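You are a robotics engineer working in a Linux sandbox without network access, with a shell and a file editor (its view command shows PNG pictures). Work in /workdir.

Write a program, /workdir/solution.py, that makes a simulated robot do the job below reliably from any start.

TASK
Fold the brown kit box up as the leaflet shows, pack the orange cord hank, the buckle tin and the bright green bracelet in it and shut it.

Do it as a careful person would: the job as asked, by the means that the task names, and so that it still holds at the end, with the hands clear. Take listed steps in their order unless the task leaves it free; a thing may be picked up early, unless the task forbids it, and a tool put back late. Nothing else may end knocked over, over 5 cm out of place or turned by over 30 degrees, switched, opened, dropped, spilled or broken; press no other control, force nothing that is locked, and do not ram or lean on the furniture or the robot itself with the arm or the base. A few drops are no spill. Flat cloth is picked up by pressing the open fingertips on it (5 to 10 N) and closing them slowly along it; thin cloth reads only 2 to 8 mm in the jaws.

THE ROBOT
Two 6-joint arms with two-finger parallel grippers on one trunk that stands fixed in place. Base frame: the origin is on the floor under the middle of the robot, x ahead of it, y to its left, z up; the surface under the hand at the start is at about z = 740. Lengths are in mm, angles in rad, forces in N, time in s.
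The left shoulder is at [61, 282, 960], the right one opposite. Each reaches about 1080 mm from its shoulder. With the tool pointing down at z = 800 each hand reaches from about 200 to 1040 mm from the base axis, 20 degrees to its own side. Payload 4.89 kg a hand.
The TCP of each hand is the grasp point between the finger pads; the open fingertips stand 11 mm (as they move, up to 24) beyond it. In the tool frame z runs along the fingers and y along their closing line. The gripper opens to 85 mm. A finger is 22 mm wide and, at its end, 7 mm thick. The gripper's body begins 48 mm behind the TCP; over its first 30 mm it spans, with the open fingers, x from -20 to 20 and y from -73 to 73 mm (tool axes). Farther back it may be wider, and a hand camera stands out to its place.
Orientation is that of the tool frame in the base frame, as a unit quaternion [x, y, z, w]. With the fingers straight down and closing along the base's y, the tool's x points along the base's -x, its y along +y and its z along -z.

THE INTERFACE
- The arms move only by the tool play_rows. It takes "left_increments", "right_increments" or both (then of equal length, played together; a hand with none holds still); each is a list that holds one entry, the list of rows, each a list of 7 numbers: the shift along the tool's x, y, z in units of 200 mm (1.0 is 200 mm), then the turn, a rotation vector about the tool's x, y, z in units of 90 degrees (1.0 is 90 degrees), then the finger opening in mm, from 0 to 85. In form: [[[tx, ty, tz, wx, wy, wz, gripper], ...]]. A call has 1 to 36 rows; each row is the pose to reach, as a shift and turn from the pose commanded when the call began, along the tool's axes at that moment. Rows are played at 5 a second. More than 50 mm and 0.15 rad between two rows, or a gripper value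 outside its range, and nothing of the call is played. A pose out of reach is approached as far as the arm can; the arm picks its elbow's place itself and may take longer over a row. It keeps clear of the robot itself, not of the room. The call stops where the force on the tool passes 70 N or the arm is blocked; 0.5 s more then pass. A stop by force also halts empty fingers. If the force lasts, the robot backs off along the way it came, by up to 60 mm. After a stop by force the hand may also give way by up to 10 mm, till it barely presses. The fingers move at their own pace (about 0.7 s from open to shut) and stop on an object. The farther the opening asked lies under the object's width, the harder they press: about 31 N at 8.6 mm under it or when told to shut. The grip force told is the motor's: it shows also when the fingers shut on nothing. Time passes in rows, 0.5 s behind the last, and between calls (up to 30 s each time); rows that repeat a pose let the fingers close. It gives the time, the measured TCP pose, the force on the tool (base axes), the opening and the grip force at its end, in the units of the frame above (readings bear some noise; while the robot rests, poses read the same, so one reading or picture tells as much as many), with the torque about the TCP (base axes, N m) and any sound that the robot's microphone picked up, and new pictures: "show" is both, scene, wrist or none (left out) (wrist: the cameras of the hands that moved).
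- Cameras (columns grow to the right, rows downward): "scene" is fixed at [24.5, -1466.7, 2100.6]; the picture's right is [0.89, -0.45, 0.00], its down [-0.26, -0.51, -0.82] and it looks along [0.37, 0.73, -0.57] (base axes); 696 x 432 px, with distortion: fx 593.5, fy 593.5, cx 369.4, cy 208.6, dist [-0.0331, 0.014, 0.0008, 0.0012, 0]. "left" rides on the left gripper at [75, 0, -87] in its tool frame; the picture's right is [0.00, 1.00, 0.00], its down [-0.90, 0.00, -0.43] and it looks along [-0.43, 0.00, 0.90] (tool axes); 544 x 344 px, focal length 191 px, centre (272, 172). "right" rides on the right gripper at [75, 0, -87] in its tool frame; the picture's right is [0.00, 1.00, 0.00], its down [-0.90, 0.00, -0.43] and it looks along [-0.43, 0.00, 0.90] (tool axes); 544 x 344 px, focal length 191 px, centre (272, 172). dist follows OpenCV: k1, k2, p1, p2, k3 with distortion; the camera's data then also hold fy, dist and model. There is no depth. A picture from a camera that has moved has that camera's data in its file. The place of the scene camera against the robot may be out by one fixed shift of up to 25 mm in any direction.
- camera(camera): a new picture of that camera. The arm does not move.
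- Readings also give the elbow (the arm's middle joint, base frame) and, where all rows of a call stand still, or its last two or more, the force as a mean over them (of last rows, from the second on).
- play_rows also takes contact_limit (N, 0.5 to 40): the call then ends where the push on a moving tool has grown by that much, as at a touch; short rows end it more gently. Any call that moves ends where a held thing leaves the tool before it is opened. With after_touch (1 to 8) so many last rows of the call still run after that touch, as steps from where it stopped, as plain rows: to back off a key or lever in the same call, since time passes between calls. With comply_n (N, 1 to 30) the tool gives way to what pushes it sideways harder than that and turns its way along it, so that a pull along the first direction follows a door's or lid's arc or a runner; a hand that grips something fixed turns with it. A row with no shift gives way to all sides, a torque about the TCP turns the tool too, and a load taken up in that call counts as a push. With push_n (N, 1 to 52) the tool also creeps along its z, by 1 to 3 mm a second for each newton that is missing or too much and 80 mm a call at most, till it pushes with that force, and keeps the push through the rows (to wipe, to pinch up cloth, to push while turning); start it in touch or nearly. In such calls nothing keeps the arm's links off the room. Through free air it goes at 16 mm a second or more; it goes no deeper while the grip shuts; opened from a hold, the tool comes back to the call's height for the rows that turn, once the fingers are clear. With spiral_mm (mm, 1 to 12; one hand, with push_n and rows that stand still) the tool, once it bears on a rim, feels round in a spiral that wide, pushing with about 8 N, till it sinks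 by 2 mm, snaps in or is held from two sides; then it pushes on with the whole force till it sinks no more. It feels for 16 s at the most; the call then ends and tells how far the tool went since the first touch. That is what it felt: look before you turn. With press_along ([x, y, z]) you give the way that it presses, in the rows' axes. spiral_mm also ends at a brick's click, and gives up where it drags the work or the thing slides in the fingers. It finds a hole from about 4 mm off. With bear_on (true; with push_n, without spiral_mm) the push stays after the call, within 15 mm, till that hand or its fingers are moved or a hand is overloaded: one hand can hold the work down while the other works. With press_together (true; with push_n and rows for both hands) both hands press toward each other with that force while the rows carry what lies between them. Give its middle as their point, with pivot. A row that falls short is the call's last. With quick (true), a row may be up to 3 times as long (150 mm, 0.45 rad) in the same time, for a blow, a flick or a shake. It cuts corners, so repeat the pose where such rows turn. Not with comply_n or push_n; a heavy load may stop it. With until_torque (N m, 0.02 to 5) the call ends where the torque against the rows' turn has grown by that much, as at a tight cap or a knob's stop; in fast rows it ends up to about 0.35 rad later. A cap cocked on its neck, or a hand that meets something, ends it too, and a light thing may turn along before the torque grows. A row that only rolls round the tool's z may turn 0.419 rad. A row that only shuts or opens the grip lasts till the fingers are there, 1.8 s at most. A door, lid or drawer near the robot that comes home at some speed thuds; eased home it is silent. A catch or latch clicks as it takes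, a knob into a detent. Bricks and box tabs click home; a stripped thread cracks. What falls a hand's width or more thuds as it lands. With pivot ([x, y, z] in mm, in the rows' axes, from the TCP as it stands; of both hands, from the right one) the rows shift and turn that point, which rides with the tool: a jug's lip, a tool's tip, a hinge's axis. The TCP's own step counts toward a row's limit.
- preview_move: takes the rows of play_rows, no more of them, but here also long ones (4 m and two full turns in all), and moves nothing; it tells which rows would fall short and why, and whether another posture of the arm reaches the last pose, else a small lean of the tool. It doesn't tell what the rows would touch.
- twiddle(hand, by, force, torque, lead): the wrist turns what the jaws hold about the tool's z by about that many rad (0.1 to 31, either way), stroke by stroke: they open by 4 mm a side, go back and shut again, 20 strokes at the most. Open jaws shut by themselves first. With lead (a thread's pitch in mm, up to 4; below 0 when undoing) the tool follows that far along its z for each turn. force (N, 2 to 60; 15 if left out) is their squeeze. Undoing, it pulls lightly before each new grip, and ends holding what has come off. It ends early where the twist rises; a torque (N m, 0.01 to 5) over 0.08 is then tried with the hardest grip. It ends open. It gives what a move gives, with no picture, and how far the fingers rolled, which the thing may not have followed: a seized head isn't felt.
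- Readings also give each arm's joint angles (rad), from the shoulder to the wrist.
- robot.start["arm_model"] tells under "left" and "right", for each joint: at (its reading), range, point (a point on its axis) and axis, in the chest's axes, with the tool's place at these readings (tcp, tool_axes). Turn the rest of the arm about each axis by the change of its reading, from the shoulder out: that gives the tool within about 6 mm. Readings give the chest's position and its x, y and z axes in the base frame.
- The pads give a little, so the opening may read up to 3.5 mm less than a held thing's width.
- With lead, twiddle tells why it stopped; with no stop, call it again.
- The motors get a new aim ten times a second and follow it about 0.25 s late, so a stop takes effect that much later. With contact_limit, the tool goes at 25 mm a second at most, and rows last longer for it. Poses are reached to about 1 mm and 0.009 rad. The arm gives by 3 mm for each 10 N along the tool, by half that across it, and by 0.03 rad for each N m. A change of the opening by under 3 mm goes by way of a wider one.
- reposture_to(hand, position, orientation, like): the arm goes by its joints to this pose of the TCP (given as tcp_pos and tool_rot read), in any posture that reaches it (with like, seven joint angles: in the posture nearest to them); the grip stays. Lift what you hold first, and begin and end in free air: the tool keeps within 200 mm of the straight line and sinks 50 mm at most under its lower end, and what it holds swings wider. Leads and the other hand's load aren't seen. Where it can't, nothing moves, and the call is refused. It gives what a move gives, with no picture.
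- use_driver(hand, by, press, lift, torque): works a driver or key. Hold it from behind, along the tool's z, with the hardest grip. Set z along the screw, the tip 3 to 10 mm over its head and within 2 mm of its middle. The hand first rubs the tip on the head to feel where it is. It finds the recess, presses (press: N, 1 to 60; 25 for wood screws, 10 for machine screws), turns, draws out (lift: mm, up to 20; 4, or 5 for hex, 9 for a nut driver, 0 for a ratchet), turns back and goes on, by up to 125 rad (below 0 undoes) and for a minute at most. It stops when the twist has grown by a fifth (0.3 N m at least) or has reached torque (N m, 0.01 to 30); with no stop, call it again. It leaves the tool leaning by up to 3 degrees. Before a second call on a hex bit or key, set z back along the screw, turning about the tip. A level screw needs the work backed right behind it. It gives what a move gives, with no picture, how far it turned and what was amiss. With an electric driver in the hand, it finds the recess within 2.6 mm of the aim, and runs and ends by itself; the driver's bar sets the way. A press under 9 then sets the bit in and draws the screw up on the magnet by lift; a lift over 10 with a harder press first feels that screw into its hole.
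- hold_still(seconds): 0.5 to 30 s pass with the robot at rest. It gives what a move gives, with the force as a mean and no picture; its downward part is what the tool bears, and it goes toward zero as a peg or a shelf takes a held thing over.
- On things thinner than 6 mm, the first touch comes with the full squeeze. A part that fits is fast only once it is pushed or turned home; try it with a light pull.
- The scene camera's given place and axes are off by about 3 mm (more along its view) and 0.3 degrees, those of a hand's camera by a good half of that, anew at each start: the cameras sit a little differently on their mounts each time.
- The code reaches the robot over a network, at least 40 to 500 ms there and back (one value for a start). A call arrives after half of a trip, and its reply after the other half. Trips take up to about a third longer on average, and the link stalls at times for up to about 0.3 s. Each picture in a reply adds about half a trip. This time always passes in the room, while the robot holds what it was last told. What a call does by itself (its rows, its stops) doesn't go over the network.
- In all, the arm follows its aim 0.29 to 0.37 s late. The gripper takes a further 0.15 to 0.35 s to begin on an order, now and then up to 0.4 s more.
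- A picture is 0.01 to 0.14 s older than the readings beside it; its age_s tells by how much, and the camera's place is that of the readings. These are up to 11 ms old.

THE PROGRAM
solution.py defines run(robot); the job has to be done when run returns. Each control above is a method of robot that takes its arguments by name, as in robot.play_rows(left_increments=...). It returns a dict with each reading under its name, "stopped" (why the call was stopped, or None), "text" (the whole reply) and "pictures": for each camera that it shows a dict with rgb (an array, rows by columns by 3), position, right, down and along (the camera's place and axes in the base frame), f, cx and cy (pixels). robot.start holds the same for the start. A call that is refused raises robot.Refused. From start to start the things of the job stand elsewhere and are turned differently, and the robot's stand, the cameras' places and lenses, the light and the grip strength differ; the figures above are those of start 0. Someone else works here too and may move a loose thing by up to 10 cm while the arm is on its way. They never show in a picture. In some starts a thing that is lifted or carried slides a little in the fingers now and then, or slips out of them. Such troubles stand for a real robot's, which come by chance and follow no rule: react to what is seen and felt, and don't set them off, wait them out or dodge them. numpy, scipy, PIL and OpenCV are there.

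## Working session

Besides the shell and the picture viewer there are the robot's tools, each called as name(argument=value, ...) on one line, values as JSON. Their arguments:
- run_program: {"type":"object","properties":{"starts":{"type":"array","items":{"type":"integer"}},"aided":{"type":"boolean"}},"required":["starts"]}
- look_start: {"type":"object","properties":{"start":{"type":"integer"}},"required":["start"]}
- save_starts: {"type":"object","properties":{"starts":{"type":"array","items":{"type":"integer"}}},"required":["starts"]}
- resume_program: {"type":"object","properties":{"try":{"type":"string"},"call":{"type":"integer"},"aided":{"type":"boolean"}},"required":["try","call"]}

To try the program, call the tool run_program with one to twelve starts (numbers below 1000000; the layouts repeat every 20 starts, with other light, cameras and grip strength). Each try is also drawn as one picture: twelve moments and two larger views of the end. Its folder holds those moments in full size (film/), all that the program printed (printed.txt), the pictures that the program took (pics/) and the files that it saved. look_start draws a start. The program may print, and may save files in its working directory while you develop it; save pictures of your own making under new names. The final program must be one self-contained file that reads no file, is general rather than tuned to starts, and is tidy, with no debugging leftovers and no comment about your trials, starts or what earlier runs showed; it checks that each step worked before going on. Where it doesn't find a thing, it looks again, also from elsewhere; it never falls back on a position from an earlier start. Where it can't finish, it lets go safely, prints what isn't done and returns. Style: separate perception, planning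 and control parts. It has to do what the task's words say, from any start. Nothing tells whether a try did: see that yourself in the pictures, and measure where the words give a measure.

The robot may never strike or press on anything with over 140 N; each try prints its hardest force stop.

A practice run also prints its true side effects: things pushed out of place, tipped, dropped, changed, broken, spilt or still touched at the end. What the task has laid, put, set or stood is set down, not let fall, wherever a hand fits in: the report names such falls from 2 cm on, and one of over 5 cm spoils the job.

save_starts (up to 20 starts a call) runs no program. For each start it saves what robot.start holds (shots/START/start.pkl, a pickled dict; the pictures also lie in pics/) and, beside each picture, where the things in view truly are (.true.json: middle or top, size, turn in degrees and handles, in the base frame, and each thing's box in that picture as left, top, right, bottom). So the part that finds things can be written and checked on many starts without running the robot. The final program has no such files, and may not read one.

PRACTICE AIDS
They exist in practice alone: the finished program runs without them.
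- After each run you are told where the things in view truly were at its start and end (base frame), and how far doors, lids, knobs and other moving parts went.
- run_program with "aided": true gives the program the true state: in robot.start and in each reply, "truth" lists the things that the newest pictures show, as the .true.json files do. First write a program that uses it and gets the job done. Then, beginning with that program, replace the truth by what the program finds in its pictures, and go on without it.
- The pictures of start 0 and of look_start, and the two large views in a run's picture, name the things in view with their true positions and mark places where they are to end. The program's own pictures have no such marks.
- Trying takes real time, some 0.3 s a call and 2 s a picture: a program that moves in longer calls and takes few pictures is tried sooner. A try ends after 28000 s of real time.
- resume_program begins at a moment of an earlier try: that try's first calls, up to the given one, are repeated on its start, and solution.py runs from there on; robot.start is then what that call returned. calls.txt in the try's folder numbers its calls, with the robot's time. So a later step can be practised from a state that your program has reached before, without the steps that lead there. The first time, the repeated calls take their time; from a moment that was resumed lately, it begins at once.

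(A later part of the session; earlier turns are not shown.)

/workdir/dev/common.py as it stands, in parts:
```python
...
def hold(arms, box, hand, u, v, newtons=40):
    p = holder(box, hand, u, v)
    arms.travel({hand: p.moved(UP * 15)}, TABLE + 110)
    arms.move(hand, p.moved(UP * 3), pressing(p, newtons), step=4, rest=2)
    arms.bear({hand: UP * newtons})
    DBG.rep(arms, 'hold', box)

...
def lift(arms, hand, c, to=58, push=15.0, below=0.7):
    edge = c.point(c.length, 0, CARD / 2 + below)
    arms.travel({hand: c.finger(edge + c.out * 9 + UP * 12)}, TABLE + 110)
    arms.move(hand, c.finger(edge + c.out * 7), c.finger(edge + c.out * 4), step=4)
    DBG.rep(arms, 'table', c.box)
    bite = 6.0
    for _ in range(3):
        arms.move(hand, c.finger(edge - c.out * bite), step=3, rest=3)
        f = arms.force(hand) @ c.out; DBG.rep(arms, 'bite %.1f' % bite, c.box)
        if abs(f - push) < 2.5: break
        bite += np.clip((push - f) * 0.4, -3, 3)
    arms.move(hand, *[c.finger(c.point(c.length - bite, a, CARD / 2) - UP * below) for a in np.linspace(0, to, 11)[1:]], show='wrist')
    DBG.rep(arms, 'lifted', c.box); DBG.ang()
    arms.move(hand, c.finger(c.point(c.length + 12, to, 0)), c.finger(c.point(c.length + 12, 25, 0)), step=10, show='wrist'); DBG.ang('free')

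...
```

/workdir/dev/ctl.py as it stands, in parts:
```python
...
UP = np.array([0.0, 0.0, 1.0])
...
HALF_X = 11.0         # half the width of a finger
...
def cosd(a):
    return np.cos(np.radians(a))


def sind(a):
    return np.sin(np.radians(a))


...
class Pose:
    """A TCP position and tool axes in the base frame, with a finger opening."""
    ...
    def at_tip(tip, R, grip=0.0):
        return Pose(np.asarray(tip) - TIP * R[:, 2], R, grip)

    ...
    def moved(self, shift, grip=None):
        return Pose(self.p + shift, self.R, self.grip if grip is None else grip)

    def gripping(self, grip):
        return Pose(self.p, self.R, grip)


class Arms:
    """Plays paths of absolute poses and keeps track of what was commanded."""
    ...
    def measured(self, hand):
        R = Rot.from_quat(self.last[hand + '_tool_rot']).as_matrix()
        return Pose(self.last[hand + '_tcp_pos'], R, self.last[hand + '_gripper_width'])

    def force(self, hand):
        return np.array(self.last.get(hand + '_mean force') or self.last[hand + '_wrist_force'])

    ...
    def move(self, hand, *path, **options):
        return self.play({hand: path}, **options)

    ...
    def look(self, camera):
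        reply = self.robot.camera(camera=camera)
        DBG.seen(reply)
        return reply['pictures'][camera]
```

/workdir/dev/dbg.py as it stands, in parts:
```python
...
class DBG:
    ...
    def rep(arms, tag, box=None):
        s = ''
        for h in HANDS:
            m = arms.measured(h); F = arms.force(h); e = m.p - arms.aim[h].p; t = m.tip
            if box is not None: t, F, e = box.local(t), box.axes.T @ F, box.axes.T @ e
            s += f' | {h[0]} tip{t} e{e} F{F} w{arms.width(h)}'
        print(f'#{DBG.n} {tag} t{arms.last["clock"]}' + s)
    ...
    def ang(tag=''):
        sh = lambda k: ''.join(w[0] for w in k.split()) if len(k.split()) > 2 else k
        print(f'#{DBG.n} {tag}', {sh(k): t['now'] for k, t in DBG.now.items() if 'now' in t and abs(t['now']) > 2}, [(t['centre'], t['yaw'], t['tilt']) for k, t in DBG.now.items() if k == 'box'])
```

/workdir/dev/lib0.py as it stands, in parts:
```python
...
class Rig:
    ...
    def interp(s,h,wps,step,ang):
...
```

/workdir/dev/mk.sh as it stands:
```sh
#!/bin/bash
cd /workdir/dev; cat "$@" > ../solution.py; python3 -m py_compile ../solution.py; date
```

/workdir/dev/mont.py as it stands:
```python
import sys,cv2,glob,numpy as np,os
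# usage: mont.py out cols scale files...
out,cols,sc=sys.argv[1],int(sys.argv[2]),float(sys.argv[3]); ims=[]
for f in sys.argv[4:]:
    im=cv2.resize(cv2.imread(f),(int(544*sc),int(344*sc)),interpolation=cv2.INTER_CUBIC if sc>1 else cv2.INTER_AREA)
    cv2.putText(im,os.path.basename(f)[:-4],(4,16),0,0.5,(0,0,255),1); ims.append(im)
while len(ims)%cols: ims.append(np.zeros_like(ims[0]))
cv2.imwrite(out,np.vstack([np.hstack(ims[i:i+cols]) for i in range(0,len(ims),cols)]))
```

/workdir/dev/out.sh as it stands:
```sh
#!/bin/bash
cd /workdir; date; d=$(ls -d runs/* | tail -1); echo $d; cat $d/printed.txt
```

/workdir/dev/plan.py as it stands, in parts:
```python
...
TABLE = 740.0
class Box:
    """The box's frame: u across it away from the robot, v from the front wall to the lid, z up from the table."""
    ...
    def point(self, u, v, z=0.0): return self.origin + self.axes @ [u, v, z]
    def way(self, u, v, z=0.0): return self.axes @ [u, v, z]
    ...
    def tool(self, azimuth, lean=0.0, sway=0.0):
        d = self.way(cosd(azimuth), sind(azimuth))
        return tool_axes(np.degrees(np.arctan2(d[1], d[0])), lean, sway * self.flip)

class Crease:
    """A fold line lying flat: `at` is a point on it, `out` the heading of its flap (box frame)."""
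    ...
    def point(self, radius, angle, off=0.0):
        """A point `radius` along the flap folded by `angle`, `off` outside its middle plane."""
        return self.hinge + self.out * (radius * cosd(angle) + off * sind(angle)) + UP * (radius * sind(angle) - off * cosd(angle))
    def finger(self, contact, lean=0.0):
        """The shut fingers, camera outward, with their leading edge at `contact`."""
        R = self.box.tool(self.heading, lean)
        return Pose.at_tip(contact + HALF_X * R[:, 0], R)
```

run_program(starts=[4], aided=true)

```text
start 4: the program ran to its end; ended at 141 s after 47 calls; force stops 0; side effects: kit box is still touched; picture: runs/008_start4/film.png
truly, at the start (base frame, mm): brown kit box middle [810.0, -25.0, 741.0], turned 7.0 degrees; orange cord hank middle [893.0, 331.0, 750.0], turned -47.0 degrees; brown kit box inside top [809.0, -24.0, 743.0], turned 7.0 degrees; buckle tin middle [967.0, -237.0, 749.0], turned -52.0 degrees; bright green bracelet middle [784.0, -339.0, 749.0], turned -34.0 degrees; brown kit box left lid wing middle [686.0, 159.0, 741.0], turned to 0.0 degrees (shut 90.0, open 0.0); brown kit box left back ear middle [688.0, 60.0, 741.0], turned to 0.0 degrees (shut 90.0, open 0.0); brown kit box left side middle [700.0, -39.0, 741.0], turned to 0.0 degrees (shut 90.0, open 0.0); brown kit box lid middle [785.0, 168.0, 741.0], turned to 0.0 degrees (shut 90.0, open 0.0); brown kit box lid flap middle [774.0, 258.0, 741.0], turned to 0.0 degrees (shut 90.0, open 0.0); brown kit box back wall middle [797.0, 74.0, 741.0], turned to -0.0 degrees (shut 90.0, open 0.0); brown kit box left front ear middle [713.0, -141.0, 741.0], turned to -0.0 degrees (shut 90.0, open 0.0)
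truly, at the end (base frame, mm): brown kit box middle [679.0, -1.0, 741.0], turned 0.0 degrees; orange cord hank middle [893.0, 331.0, 750.0], turned -47.0 degrees; brown kit box inside top [679.0, 1.0, 743.0], turned 0.0 degrees; buckle tin middle [967.0, -237.0, 749.0], turned -52.0 degrees; bright green bracelet middle [784.0, -339.0, 749.0], turned -34.0 degrees; brown kit box left front ear middle [610.0, -86.0, 773.0], turned to 66.5 degrees (shut 90.0, open 0.0); brown kit box back wall middle [678.0, 100.0, 741.0], turned to 0.1 degrees (shut 90.0, open 0.0); brown kit box right side middle [774.0, 0.0, 764.0], turned to 69.2 degrees (shut 90.0, open 0.0); brown kit box left side middle [584.0, -1.0, 764.0], turned to 69.8 degrees (shut 90.0, open 0.0); brown kit box right back ear middle [751.0, 84.0, 772.0], turned to 64.9 degrees (shut 90.0, open 0.0); brown kit box left back ear middle [606.0, 84.0, 772.0], turned to 64.1 degrees (shut 90.0, open 0.0); brown kit box front wall middle [680.0, -101.0, 742.0], turned to 0.0 degrees (shut 90.0, open 0.0); brown kit box right front ear middle [750.0, -86.0, 773.0], turned to 64.5 degrees (shut 90.0, open 0.0); brown kit box wall top middle [680.0, -128.0, 742.0], turned to 0.9 degrees (shut 90.0, open 0.0); brown kit box inner wall middle [680.0, -154.0, 742.0], turned to -0.0 degrees (shut 90.0, open 0.0); brown kit box lid middle [677.0, 195.0, 741.0], turned to -0.1 degrees (shut 90.0, open 0.0)
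truly, parts that move: brown kit box left lid wing turns from 90 (shut) to 0 (open) degrees: 0 at the start, 0 to 0.3 on the way, 0.3 at the end; brown kit box left back ear turns from 90 (shut) to 0 (open) degrees: 0 at the start, -3.9 to 123 on the way, 64.1 at the end; brown kit box left side turns from 90 (shut) to 0 (open) degrees: 0 at the start, -0.4 to 136.5 on the way, 69.8 at the end; brown kit box lid turns from 90 (shut) to 0 (open) degrees: 0 at the start, -0.1 to 0.2 on the way, -0.1 at the end; brown kit box lid flap turns from 90 (shut) to 0 (open) degrees: 0 at the start, 0 to 0.3 on the way, 0.3 at the end; brown kit box back wall turns from 90 (shut) to 0 (open) degrees: -0 at the start, -0.3 to 0.1 on the way, 0.1 at the end; brown kit box left front ear turns from 90 (shut) to 0 (open) degrees: -0 at the start, -4 to 123.7 on the way, 66.5 at the end; brown kit box front wall turns from 90 (shut) to 0 (open) degrees: -0 at the start, -0 to 0.1 on the way, 0 at the end
.4] e[5.  1.4 1.1] F[16.4  0.9  0.1] w0.0 | r tip[-0.3 -9.9  7.1] e[ 3.2  0.4 19.9] F[-3.8 -0.7 41.1] w0.1
#26 lifted t73.4 | l tip[121.9  30.6  36.5] e[1.3 0.6 1.7] F[6.2 0.5 3.2] w0.0 | r tip[-0.5 -9.9  7.1] e[ 3.   0.4 19.9] F[-3.8 -0.4 40.3] w0.1
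#26  {'right side': 59.6, 'left side': 71.1} [([680.0, 0.0, 741.0], 1.0, 0)]
#27 free {'right side': 27.0, 'left side': 71.1} [([680.0, 0.0, 741.0], 1.0, 0)]
#28 over t80.7 | l tip[73.6 30.3 25.5] e[2.3 0.3 1.5] F[ 7.6 -0.5  2.3] w0.0 | r tip[-0.4 -9.9  7.1] e[ 3.   0.4 19.9] F[-3.9 -1.  41.1] w0.1
#28  {'right side': 136.1, 'rbe': -3.0, 'left side': 71.1, 'rfe': -3.0} [([680.0, 0.0, 741.0], 1.0, 0)]
#29 free {'left side': 71.1, 'right side': 71.0} [([680.0, 0.0, 741.0], 1.0, 0)]
#31 ear t91.0 | l tip[50.2 61.5 23.1] e[-0.  -0.8 -0.9] F[-0.   0.5  0.5] w0.0 | r tip[-0.3 -9.9  7.1] e[ 3.1  0.4 19.9] F[-3.4 -0.6 41. ] w0.1
#31  {'rbe': 124.9, 'right side': 74.9, 'left side': 71.1} [([680.0, 0.0, 741.0], 1.0, 0)]
#32 free {'rbe': 64.9, 'left side': 71.1, 'right side': 69.5} [([680.0, 0.0, 741.0], 1.0, 0)]
#34 ear t100.4 | l tip[-50.4  61.8  24.4] e[-0.1 -0.4  0.4] F[0.2 0.5 0.1] w0.0 | r tip[-0.2 -9.9  7.1] e[ 3.2  0.4 19.9] F[-3.2 -0.3 40.9] w0.1
#34  {'lbe': 123.0, 'left side': 74.5, 'right side': 69.5, 'rbe': 64.9} [([680.0, 0.0, 741.0], 1.0, 0)]
#35 free {'lbe': 64.2, 'left side': 69.7, 'right side': 69.5, 'rbe': 64.9} [([680.0, 0.0, 741.0], 1.0, 0)]
#40 hold t119.9 | l tip[-0.2  5.3  7.6] e[ 2.3 -0.6 12.5] F[-1.1  0.2 24.3] w0.0 | r tip[ -61.7 -329.5  216.3] e[-0.6  0.3  0.3] F[ 0.1 -0.5  0.2] w0.1
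#42 ear t127.5 | l tip[-0.2  5.3  7.6] e[ 2.3 -0.6 12.5] F[-0.9 -0.1 24.2] w0.0 | r tip[ 49.5 -62.1  25.3] e[-0.9  0.2  1.3] F[-0.2 -0.3  0.5] w0.1
#42  {'rfe': 123.8, 'right side': 74.2, 'rbe': 64.9, 'left side': 69.7, 'lbe': 64.1} [([679.0, -1.0, 741.0], 0.0, 0)]
#43 free {'rfe': 64.5, 'right side': 69.2, 'left side': 69.7, 'rbe': 64.9, 'lbe': 64.1} [([679.0, -1.0, 741.0], 0.0, 0)]
#45 ear t137.7 | l tip[-0.1  5.3  7.6] e[ 2.4 -0.6 12.5] F[-1.  0. 24.] w0.0 | r tip[-49.7 -62.4  24.1] e[ 0.4 -0.1  0.1] F[ 0.2 -0.6  0.5] w0.1
#45  {'lfe': 123.7, 'left side': 76.0, 'right side': 69.2, 'lbe': 64.1, 'rbe': 64.9, 'rfe': 64.5} [([679.0, -1.0, 741.0], 0.0, 0)]
#46 free {'lfe': 66.5, 'right side': 69.2, 'left side': 69.8, 'rbe': 64.9, 'lbe': 64.1, 'rfe': 64.5} [([679.0, -1.0, 741.0], 0.0, 0)]
#47  {'lfe': 66.5, 'right side': 69.2, 'left side': 69.8, 'rbe': 64.9, 'lbe': 64.1, 'rfe': 64.5} [([679.0, -1.0, 741.0], 0.0, 0)]
```

```bash
cd /workdir; dev/out.sh | head -24
```

```text
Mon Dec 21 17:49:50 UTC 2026
runs/008_start4
#2 press t6.7 | l tip[  0.5 218.9   5. ] e[ 0.5 -0.4  8.2] F[-4.   0.4 16.9] w0.0 | r tip[  0.2 -89.3   5.1] e[0.2 0.1 8.3] F[-3.4  0.3 13.9] w0.1
#3 dragged t11.1 | l tip[  4.5 219.6   5.2] e[4.2 0.2 8.4] F[ 6.3 -0.5 17.7] w0.0 | r tip[  4.8 -90.6   5. ] e[ 4.4 -1.1  8.2] F[ 6.  -2.  15.6] w0.1
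[697.  -3. 740.] 92.32939153090383
#7 press t18.3 | l tip[  0.3 219.3   5. ] e[ 0.3 -0.1  8.2] F[-4.3 -0.3 17.4] w0.0 | r tip[  0.1 -89.3   5. ] e[0.  0.1 8.2] F[-4.2 -0.7 15.5] w0.1
#8 dragged t22.8 | l tip[  3.7 218.6   5.2] e[ 3.3 -0.7  8.4] F[ 4.9 -3.2 16.2] w0.0 | r tip[  4.3 -89.9   5.3] e[ 3.9 -0.5  8.5] F[ 5.8 -0.6 14.1] w0.1
[680.   0. 740.] 90.19356608626323
#15 hold t37.4 | l tip[-59.8 329.4 216. ] e[-1.  -0.8  0. ] F[ 0.2 -0.1  0.3] w0.0 | r tip[ -0.1 -10.    7.4] e[ 3.2  0.3 20.2] F[-0.5 -0.4 38.3] w0.1
#17 table t42.8 | l tip[-149.    29.3   -2.8] e[-0.5 -0.7  0.2] F[-0.3 -0.2  0.7] w0.0 | r tip[ -0.  -10.    7.4] e[ 3.3  0.3 20.2] F[-0.6 -0.6 37.6] w0.1
#18 bite 6.0 t45.1 | l tip[-144.    30.3   -3. ] e[-5.2  0.3  0. ] F[-13.8   0.6   2.5] w0.0 | r tip[  0.  -10.1   7.4] e[ 3.3  0.3 20.2] F[ 0.  -0.4 37.4] w0.1
#19 lifted t48.0 | l tip[-123.9   29.9   33.6] e[-3.3 -0.2  1.1] F[-8.8  0.5  4.1] w0.0 | r tip[  0.5 -10.1   7.4] e[ 3.8  0.2 20.2] F[ 1.5 -0.4 37.4] w0.1
#19  {'left side': 55.3} [([681.0, 0.0, 741.0], 0.0, 0)]
#20 free {'left side': 24.9} [([681.0, 0.0, 741.0], 0.0, 0)]
#21 over t56.3 | l tip[-73.5  29.   25. ] e[-2.3 -1.   1. ] F[-8.   0.   2.1] w0.0 | r tip[  0.6 -10.1   7.4] e[ 3.9  0.2 20.2] F[ 1.6  0.  37.4] w0.1
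#21  {'left side': 136.5, 'lbe': -3.8, 'lfe': -3.8} [([681.0, 0.0, 741.0], 0.0, 0)]
#22 free {'left side': 71.1} [([681.0, 0.0, 741.0], 0.0, 0)]
#24 table t68.3 | l tip[148.9  30.   -0.1] e[ 0.4 -0.1  0.6] F[ 1.7 -0.2  2.6] w0.0 | r tip[  0.6 -10.2   7.4] e[ 3.9  0.2 20.2] F[ 0.1 -0.7 37.3] w0.1
#25 bite 6.0 t70.6 | l tip[143.9  31.5   0.4] e[5.  1.4 1.1] F[16.4  0.9  0.1] w0.0 | r tip[-0.3 -9.9  7.1] e[ 3.2  0.4 19.9] F[-3.8 -0.7 41.1] w0.1
#26 lifted t73.4 | l tip[121.9  30.6  36.5] e[1.3 0.6 1.7] F[6.2 0.5 3.2] w0.0 | r tip[-0.5 -9.9  7.1] e[ 3.   0.4 19.9] F[-3.8 -0.4 40.3] w0.1
#26  {'right side': 59.6, 'left side': 71.1} [([680.0, 0.0, 741.0], 1.0, 0)]
#27 free {'right side': 27.0, 'left side': 71.1} [([680.0, 0.0, 741.0], 1.0, 0)]
#28 over t80.7 | l tip[73.6 30.3 25.5] e[2.3 0.3 1.5] F[ 7.6 -0.5  2.3] w0.0 | r tip[-0.4 -9.9  7.1] e[ 3.   0.4 19.9] F[-3.9 -1.  41.1] w0.1
#28  {'right side': 136.1, 'rbe': -3.0, 'left side': 71.1, 'rfe': -3.0} [([680.0, 0.0, 741.0], 1.0, 0)]
```

```bash
cd /workdir; cat > dev/e7.py <<'E'
def resync(arms, hand):
    m=arms.measured(hand); F=arms.force(hand)
    if np.linalg.norm(F)>5:
        arms.move(hand, m.moved(UP*30).gripping(0), step=10); arms.aim[hand]=arms.measured(hand).gripping(0)
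def run(robot):
    arms = Arms(robot); box = Box([679.3,-0.7], 90.2, TABLE); F,L=box.front,box.back
    resync(arms,L)
    hold(arms, box, L, 0, 35, 30)
    c = Crease(box, (0, -76.5), 270, 98.5)
    lift(arms, F, c, to=42, push=9)
    def see(tag):
        DBG.rep(arms,tag,box); arms.look(L); DBG.ang()
    lean=30
    path=[c.finger(c.point(c.length+5,10,0),lean), c.finger(c.point(80,12,1.5),lean)]
    path+=[c.finger(c.point(80,a,1.5),lean) for a in np.linspace(20,90,8)]
    arms.move(F,*path[:6],step=12,show='wrist'); see('half')
    arms.move(F,*path[6:],step=12,show='wrist'); see('up')
    def roll(phi,r=32):
        p=box.point(0,-73.1+r*sind(phi)-1.5*cosd(phi),48.5+r*cosd(phi)+1.5*sind(phi)+ (3.4 if phi<90 else 3.4*max(0,1-(phi-90)/60)))
        ln=float(np.interp(phi,[0,45,90],[30,30,0])); R=box.tool(270,ln)
        side=np.interp(phi,[80,100],[1,-1])
        return Pose.at_tip(p+side*HALF_X*R[:,0],R)
    for a0,a1 in ((0,30),(30,60),(60,80)):
        arms.move(F,*[roll(p) for p in np.linspace(a0,a1,4)],step=8); see('roll %d'%a1)
    for a0,a1 in ((80,110),(110,135),(135,155),(155,170),(170,180)):
        arms.move(F,*[roll(p,28) for p in np.linspace(a0,a1,4)],step=8,show='wrist'); see('roll %d'%a1)
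    arms.move(F,arms.aim[F].moved(box.way(0,-4,0)),step=2,show='wrist'); see('more')
    arms.move(F,arms.aim[F].moved(box.way(0,12,0)),arms.aim[F].moved(box.way(0,12,60)),step=8,show='wrist'); see('off')
E
sed -i 's/    bite = 6.0/    bite = push * 0.4/' dev/common.py
dev/mk.sh ctl.py dbg.py plan.py common.py e7.py
```

```text
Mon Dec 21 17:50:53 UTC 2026
```

resume_program(try="008_start4", call=47, aided=true)

```text
start 4: the program ran to its end; ended at 186 s after 34 calls; force stops 0; side effects: kit box is still touched; picture: runs/009_start4/film.png
truly, at the start (base frame, mm): brown kit box middle [810.0, -25.0, 741.0], turned 7.0 degrees; orange cord hank middle [893.0, 331.0, 750.0], turned -47.0 degrees; brown kit box inside top [809.0, -24.0, 743.0], turned 7.0 degrees; buckle tin middle [967.0, -237.0, 749.0], turned -52.0 degrees; bright green bracelet middle [784.0, -339.0, 749.0], turned -34.0 degrees; brown kit box left lid wing middle [686.0, 159.0, 741.0], turned to 0.0 degrees (shut 90.0, open 0.0); brown kit box left back ear middle [688.0, 60.0, 741.0], turned to 0.0 degrees (shut 90.0, open 0.0); brown kit box left side middle [700.0, -39.0, 741.0], turned to 0.0 degrees (shut 90.0, open 0.0); brown kit box lid middle [785.0, 168.0, 741.0], turned to 0.0 degrees (shut 90.0, open 0.0); brown kit box lid flap middle [774.0, 258.0, 741.0], turned to 0.0 degrees (shut 90.0, open 0.0); brown kit box back wall middle [797.0, 74.0, 741.0], turned to -0.0 degrees (shut 90.0, open 0.0); brown kit box left front ear middle [713.0, -141.0, 741.0], turned to -0.0 degrees (shut 90.0, open 0.0)
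truly, at the end (base frame, mm): brown kit box middle [679.0, 0.0, 741.0], turned 1.0 degrees; orange cord hank middle [893.0, 331.0, 750.0], turned -47.0 degrees; brown kit box inside top [679.0, 2.0, 743.0], turned 1.0 degrees; buckle tin middle [967.0, -237.0, 749.0], turned -52.0 degrees; bright green bracelet middle [784.0, -339.0, 749.0], turned -34.0 degrees; brown kit box back wall middle [678.0, 100.0, 741.0], turned to 0.2 degrees (shut 90.0, open 0.0); brown kit box right back ear middle [750.0, 85.0, 772.0], turned to 64.7 degrees (shut 90.0, open 0.0); brown kit box left back ear middle [605.0, 83.0, 772.0], turned to 65.6 degrees (shut 90.0, open 0.0); brown kit box right side middle [774.0, 1.0, 764.0], turned to 68.8 degrees (shut 90.0, open 0.0); brown kit box left side middle [584.0, -1.0, 764.0], turned to 68.7 degrees (shut 90.0, open 0.0); brown kit box left front ear middle [610.0, -86.0, 773.0], turned to 65.1 degrees (shut 90.0, open 0.0); brown kit box right front ear middle [750.0, -85.0, 773.0], turned to 64.6 degrees (shut 90.0, open 0.0); brown kit box front wall middle [680.0, -100.0, 745.0], turned to 7.4 degrees (shut 90.0, open 0.0); brown kit box wall top middle [681.0, -127.0, 748.0], turned to -1.5 degrees (shut 90.0, open 0.0); brown kit box inner wall middle [681.0, -153.0, 750.0], turned to -1.1 degrees (shut 90.0, open 0.0); brown kit box lid middle [676.0, 195.0, 742.0], turned to -0.2 degrees (shut 90.0, open 0.0)
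truly, parts that move: brown kit box left lid wing turns from 90 (shut) to 0 (open) degrees: 0 at the start, 0 to 0.5 on the way, 0.5 at the end; brown kit box left back ear turns from 90 (shut) to 0 (open) degrees: 0 at the start, -2.5 to 122 on the way, 65.6 at the end; brown kit box left side turns from 90 (shut) to 0 (open) degrees: 0 at the start, -0.2 to 135.8 on the way, 68.7 at the end; brown kit box lid turns from 90 (shut) to 0 (open) degrees: 0 at the start, -0.2 to 0.3 on the way, -0.2 at the end; brown kit box lid flap turns from 90 (shut) to 0 (open) degrees: 0 at the start, 0 to 0.4 on the way, 0.3 at the end; brown kit box back wall turns from 90 (shut) to 0 (open) degrees: -0 at the start, -0.4 to 0.2 on the way, 0.2 at the end; brown kit box left front ear turns from 90 (shut) to 0 (open) degrees: -0 at the start, -2.5 to 124.8 on the way, 65.1 at the end; brown kit box front wall turns from 90 (shut) to 0 (open) degrees: -0 at the start, -0 to 30.4 on the way, 7.4 at the end
nt wall': 7.4, 'rfe': 64.6, 'right side': 68.8, 'left side': 68.7} [([679.0, 0.0, 741.0], 1.0, 0)]
#19 roll 80 t170.6 | l tip[ 0.4 26.2  7.6] e[ 3.3  0.  15.3] F[-0.6  1.1 29.5] w0.0 | r tip[ -0.2 -53.3  57.5] e[-0.3 -0.4 -0.2] F[-0.4  0.   0.2] w0.0
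#20  {'rbe': 64.7, 'lbe': 65.6, 'front wall': 7.4, 'lfe': 65.2, 'rfe': 64.6, 'right side': 68.8, 'left side': 68.7} [([679.0, 0.0, 741.0], 1.0, 0)]
#21 roll 110 t173.0 | l tip[ 0.3 26.4  7.7] e[ 3.3  1.3 14.7] F[ 0.   5.8 27.2] w0.0 | r tip[  2.  -37.   48.1] e[ 1.8 -2.8  5.5] F[ -1.5 -13.8  10.7] w0.0
#22  {'rbe': 64.7, 'lbe': 65.6, 'front wall': 7.4, 'rfe': 64.6, 'lfe': 65.2, 'right side': 68.8, 'left side': 68.7} [([679.0, 0.0, 741.0], 1.0, 0)]
#23 roll 135 t175.1 | l tip[ 0.3 26.5  7.5] e[ 3.3  1.  14.8] F[ 0.1  5.5 27.7] w0.0 | r tip[  1.9 -43.   33.3] e[ 1.7 -2.6  2.7] F[ -0.  -10.2   5. ] w0.0
#24  {'front wall': 7.4, 'rfe': 64.6, 'rbe': 64.7, 'lfe': 65.2, 'lbe': 65.6, 'right side': 68.8, 'left side': 68.7} [([679.0, 0.0, 741.0], 1.0, 0)]
#25 roll 155 t177.1 | l tip[ 0.3 26.9  7.4] e[ 3.2  0.8 15. ] F[-0.6  2.1 29.4] w0.0 | r tip[  0.4 -49.1  24. ] e[ 0.3 -0.4  0.2] F[-0.3 -2.5  1.9] w0.0
#26  {'front wall': 7.4, 'rfe': 64.6, 'lfe': 65.2, 'rbe': 64.7, 'lbe': 65.6, 'right side': 68.8, 'left side': 68.7} [([679.0, 0.0, 741.0], 1.0, 0)]
#27 roll 170 t179.1 | l tip[ 0.2 26.9  7.4] e[ 3.1  0.6 15.1] F[-0.7  0.9 28.2] w0.0 | r tip[  0.7 -56.3  20.8] e[ 0.6 -0.4 -0.4] F[0.3 0.1 0.8] w0.0
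#28  {'front wall': 7.4, 'rfe': 64.6, 'lfe': 65.1, 'rbe': 64.7, 'lbe': 65.6, 'right side': 68.8, 'left side': 68.7} [([679.0, 0.0, 741.0], 1.0, 0)]
#29 roll 180 t181.0 | l tip[ 0.2 26.9  7.4] e[ 3.1  0.6 15.1] F[-0.4  0.2 29.6] w0.0 | r tip[  0.5 -61.1  20.9] e[ 0.4 -0.5  0.4] F[-0.5  0.4 -0.4] w0.0
#30  {'front wall': 7.4, 'lfe': 65.1, 'rfe': 64.6, 'rbe': 64.7, 'lbe': 65.6, 'right side': 68.8, 'left side': 68.7} [([679.0, 0.0, 741.0], 1.0, 0)]
#31 more t182.6 | l tip[ 0.2 26.9  7.4] e[ 3.1  0.6 15.1] F[-1.3  1.1 29.2] w0.0 | r tip[  0.8 -65.2  20.7] e[ 0.7 -0.6  0.2] F[-0.4 -1.  -0.6] w0.0
#32  {'front wall': 7.4, 'rfe': 64.6, 'lfe': 65.1, 'rbe': 64.7, 'lbe': 65.6, 'right side': 68.8, 'left side': 68.7} [([679.0, 0.0, 741.0], 1.0, 0)]
#33 off t185.8 | l tip[ 0.2 26.9  7.4] e[ 3.1  0.6 15.1] F[-0.6  0.9 28.9] w0.0 | r tip[ -0.1 -52.6  80. ] e[-0.2  0.1 -0.5] F[-0.6 -0.6 -0.4] w0.0
#34  {'rbe': 64.7, 'lbe': 65.6, 'right side': 68.8, 'left side': 68.7, 'lfe': 65.1, 'rfe': 64.6, 'front wall': 7.4} [([679.0, 0.0, 741.0], 1.0, 0)]
```

```bash
cd /workdir; dev/out.sh | head -20;  d=$(ls -d runs/* | tail -1); python3 dev/mont.py tmp/a.png 4 0.9 $(ls $d/pics/*left.png | tail -12)
```

```text
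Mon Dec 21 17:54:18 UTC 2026
runs/009_start4
#5 hold t146.4 | l tip[ 0.2 25.9  7.4] e[ 3.1 -0.3 15.1] F[ 0.3 -1.9 29.2] w0.0 | r tip[ -73.4 -110.3   84. ] e[-0.  -0.2 -0.1] F[-0.1 -0.1  0.2] w0.0
#7 table t150.4 | l tip[ 0.2 25.9  7.4] e[ 3.1 -0.3 15.1] F[ 0.7 -2.6 28.8] w0.0 | r tip[  -0.7 -190.8    0.1] e[-0.7 -0.7  0.8] F[-0.8 -0.3 -0.8] w0.0
#8 bite 3.6 t152.5 | l tip[ 0.1 26.1  7.4] e[ 3.1 -0.2 15.1] F[ 0.6 -1.3 29.1] w0.0 | r tip[  -0.1 -186.3    0.1] e[-0.  -3.6  0.8] F[-0.6 -8.   0.6] w0.0
#9 lifted t155.3 | l tip[ 0.1 26.3  7.4] e[ 3.1  0.  15.1] F[ 0.3 -0.9 29.3] w0.0 | r tip[  -0.5 -161.    64.5] e[-0.5 -1.8  1.3] F[-1.6 -4.9  1.4] w0.0
#9  {'inner wall': 10.7, 'wall top': 12.1, 'rbe': 64.7, 'lbe': 65.6, 'front wall': 30.4, 'right side': 68.8, 'left side': 68.8, 'lfe': 65.2, 'rfe': 64.6} [([679.0, 0.0, 741.0], 1.0, 0)]
#10 free {'rbe': 64.7, 'lbe': 65.6, 'right side': 68.8, 'left side': 68.7, 'front wall': 8.0, 'lfe': 65.2, 'rfe': 64.6} [([679.0, 0.0, 741.0], 1.0, 0)]
#11 half t161.0 | l tip[ 0.3 26.3  7.6] e[ 3.3  0.  15.3] F[ 0.2 -0.9 29.5] w0.0 | r tip[  -0.2 -138.6   56.2] e[-0.2  0.2 -0. ] F[-0.2  0.7 -0.5] w0.0
#12  {'rbe': 64.7, 'lbe': 65.6, 'front wall': 7.4, 'right side': 68.8, 'left side': 68.7, 'lfe': 65.2, 'rfe': 64.6} [([679.0, 0.0, 741.0], 1.0, 0)]
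#13 up t163.9 | l tip[ 0.3 26.3  7.6] e[ 3.3  0.  15.3] F[-0.2 -0.7 29.5] w0.0 | r tip[ -0.5 -88.5  76.7] e[-0.6 -0.8  0.8] F[-0.5 -0.6 -0.6] w0.0
#14  {'rbe': 64.7, 'lbe': 65.6, 'front wall': 7.4, 'lfe': 65.2, 'rfe': 64.6, 'right side': 68.8, 'left side': 68.7} [([679.0, 0.0, 741.0], 1.0, 0)]
#15 roll 30 t165.9 | l tip[ 0.3 26.3  7.6] e[ 3.3  0.  15.3] F[ 0.6 -1.4 28.4] w0.0 | r tip[ -0.2 -68.   75. ] e[-0.3  0.   0.2] F[ 0.   0.6 -0.1] w0.0
#16  {'rbe': 64.7, 'lbe': 65.6, 'front wall': 7.4, 'lfe': 65.2, 'rfe': 64.6, 'right side': 68.8, 'left side': 68.7} [([679.0, 0.0, 741.0], 1.0, 0)]
#17 roll 60 t167.8 | l tip[ 0.3 26.3  7.6] e[ 3.3  0.  15.3] F[ 0.5 -0.9 28.6] w0.0 | r tip[ -1.  -56.7  65.6] e[-0.9 -0.3  0.1] F[-0.3  0.9 -0.2] w0.0
#18  {'rbe': 64.7, 'lbe': 65.6, 'lfe': 65.2, 'front wall': 7.4, 'rfe': 64.6, 'right side': 68.8, 'left side': 68.7} [([679.0, 0.0, 741.0], 1.0, 0)]
#19 roll 80 t170.6 | l tip[ 0.4 26.2  7.6] e[ 3.3  0.  15.3] F[-0.6  1.1 29.5] w0.0 | r tip[ -0.2 -53.3  57.5] e[-0.3 -0.4 -0.2] F[-0.4  0.   0.2] w0.0
#20  {'rbe': 64.7, 'lbe': 65.6, 'front wall': 7.4, 'lfe': 65.2, 'rfe': 64.6, 'right side': 68.8, 'left side': 68.7} [([679.0, 0.0, 741.0], 1.0, 0)]
#21 roll 110 t173.0 | l tip[ 0.3 26.4  7.7] e[ 3.3  1.3 14.7] F[ 0.   5.8 27.2] w0.0 | r tip[  2.  -37.   48.1] e[ 1.8 -2.8  5.5] F[ -1.5 -13.8  10.7] w0.0
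#22  {'rbe': 64.7, 'lbe': 65.6, 'front wall': 7.4, 'rfe': 64.6, 'lfe': 65.2, 'right side': 68.8, 'left side': 68.7} [([679.0, 0.0, 741.0], 1.0, 0)]
```

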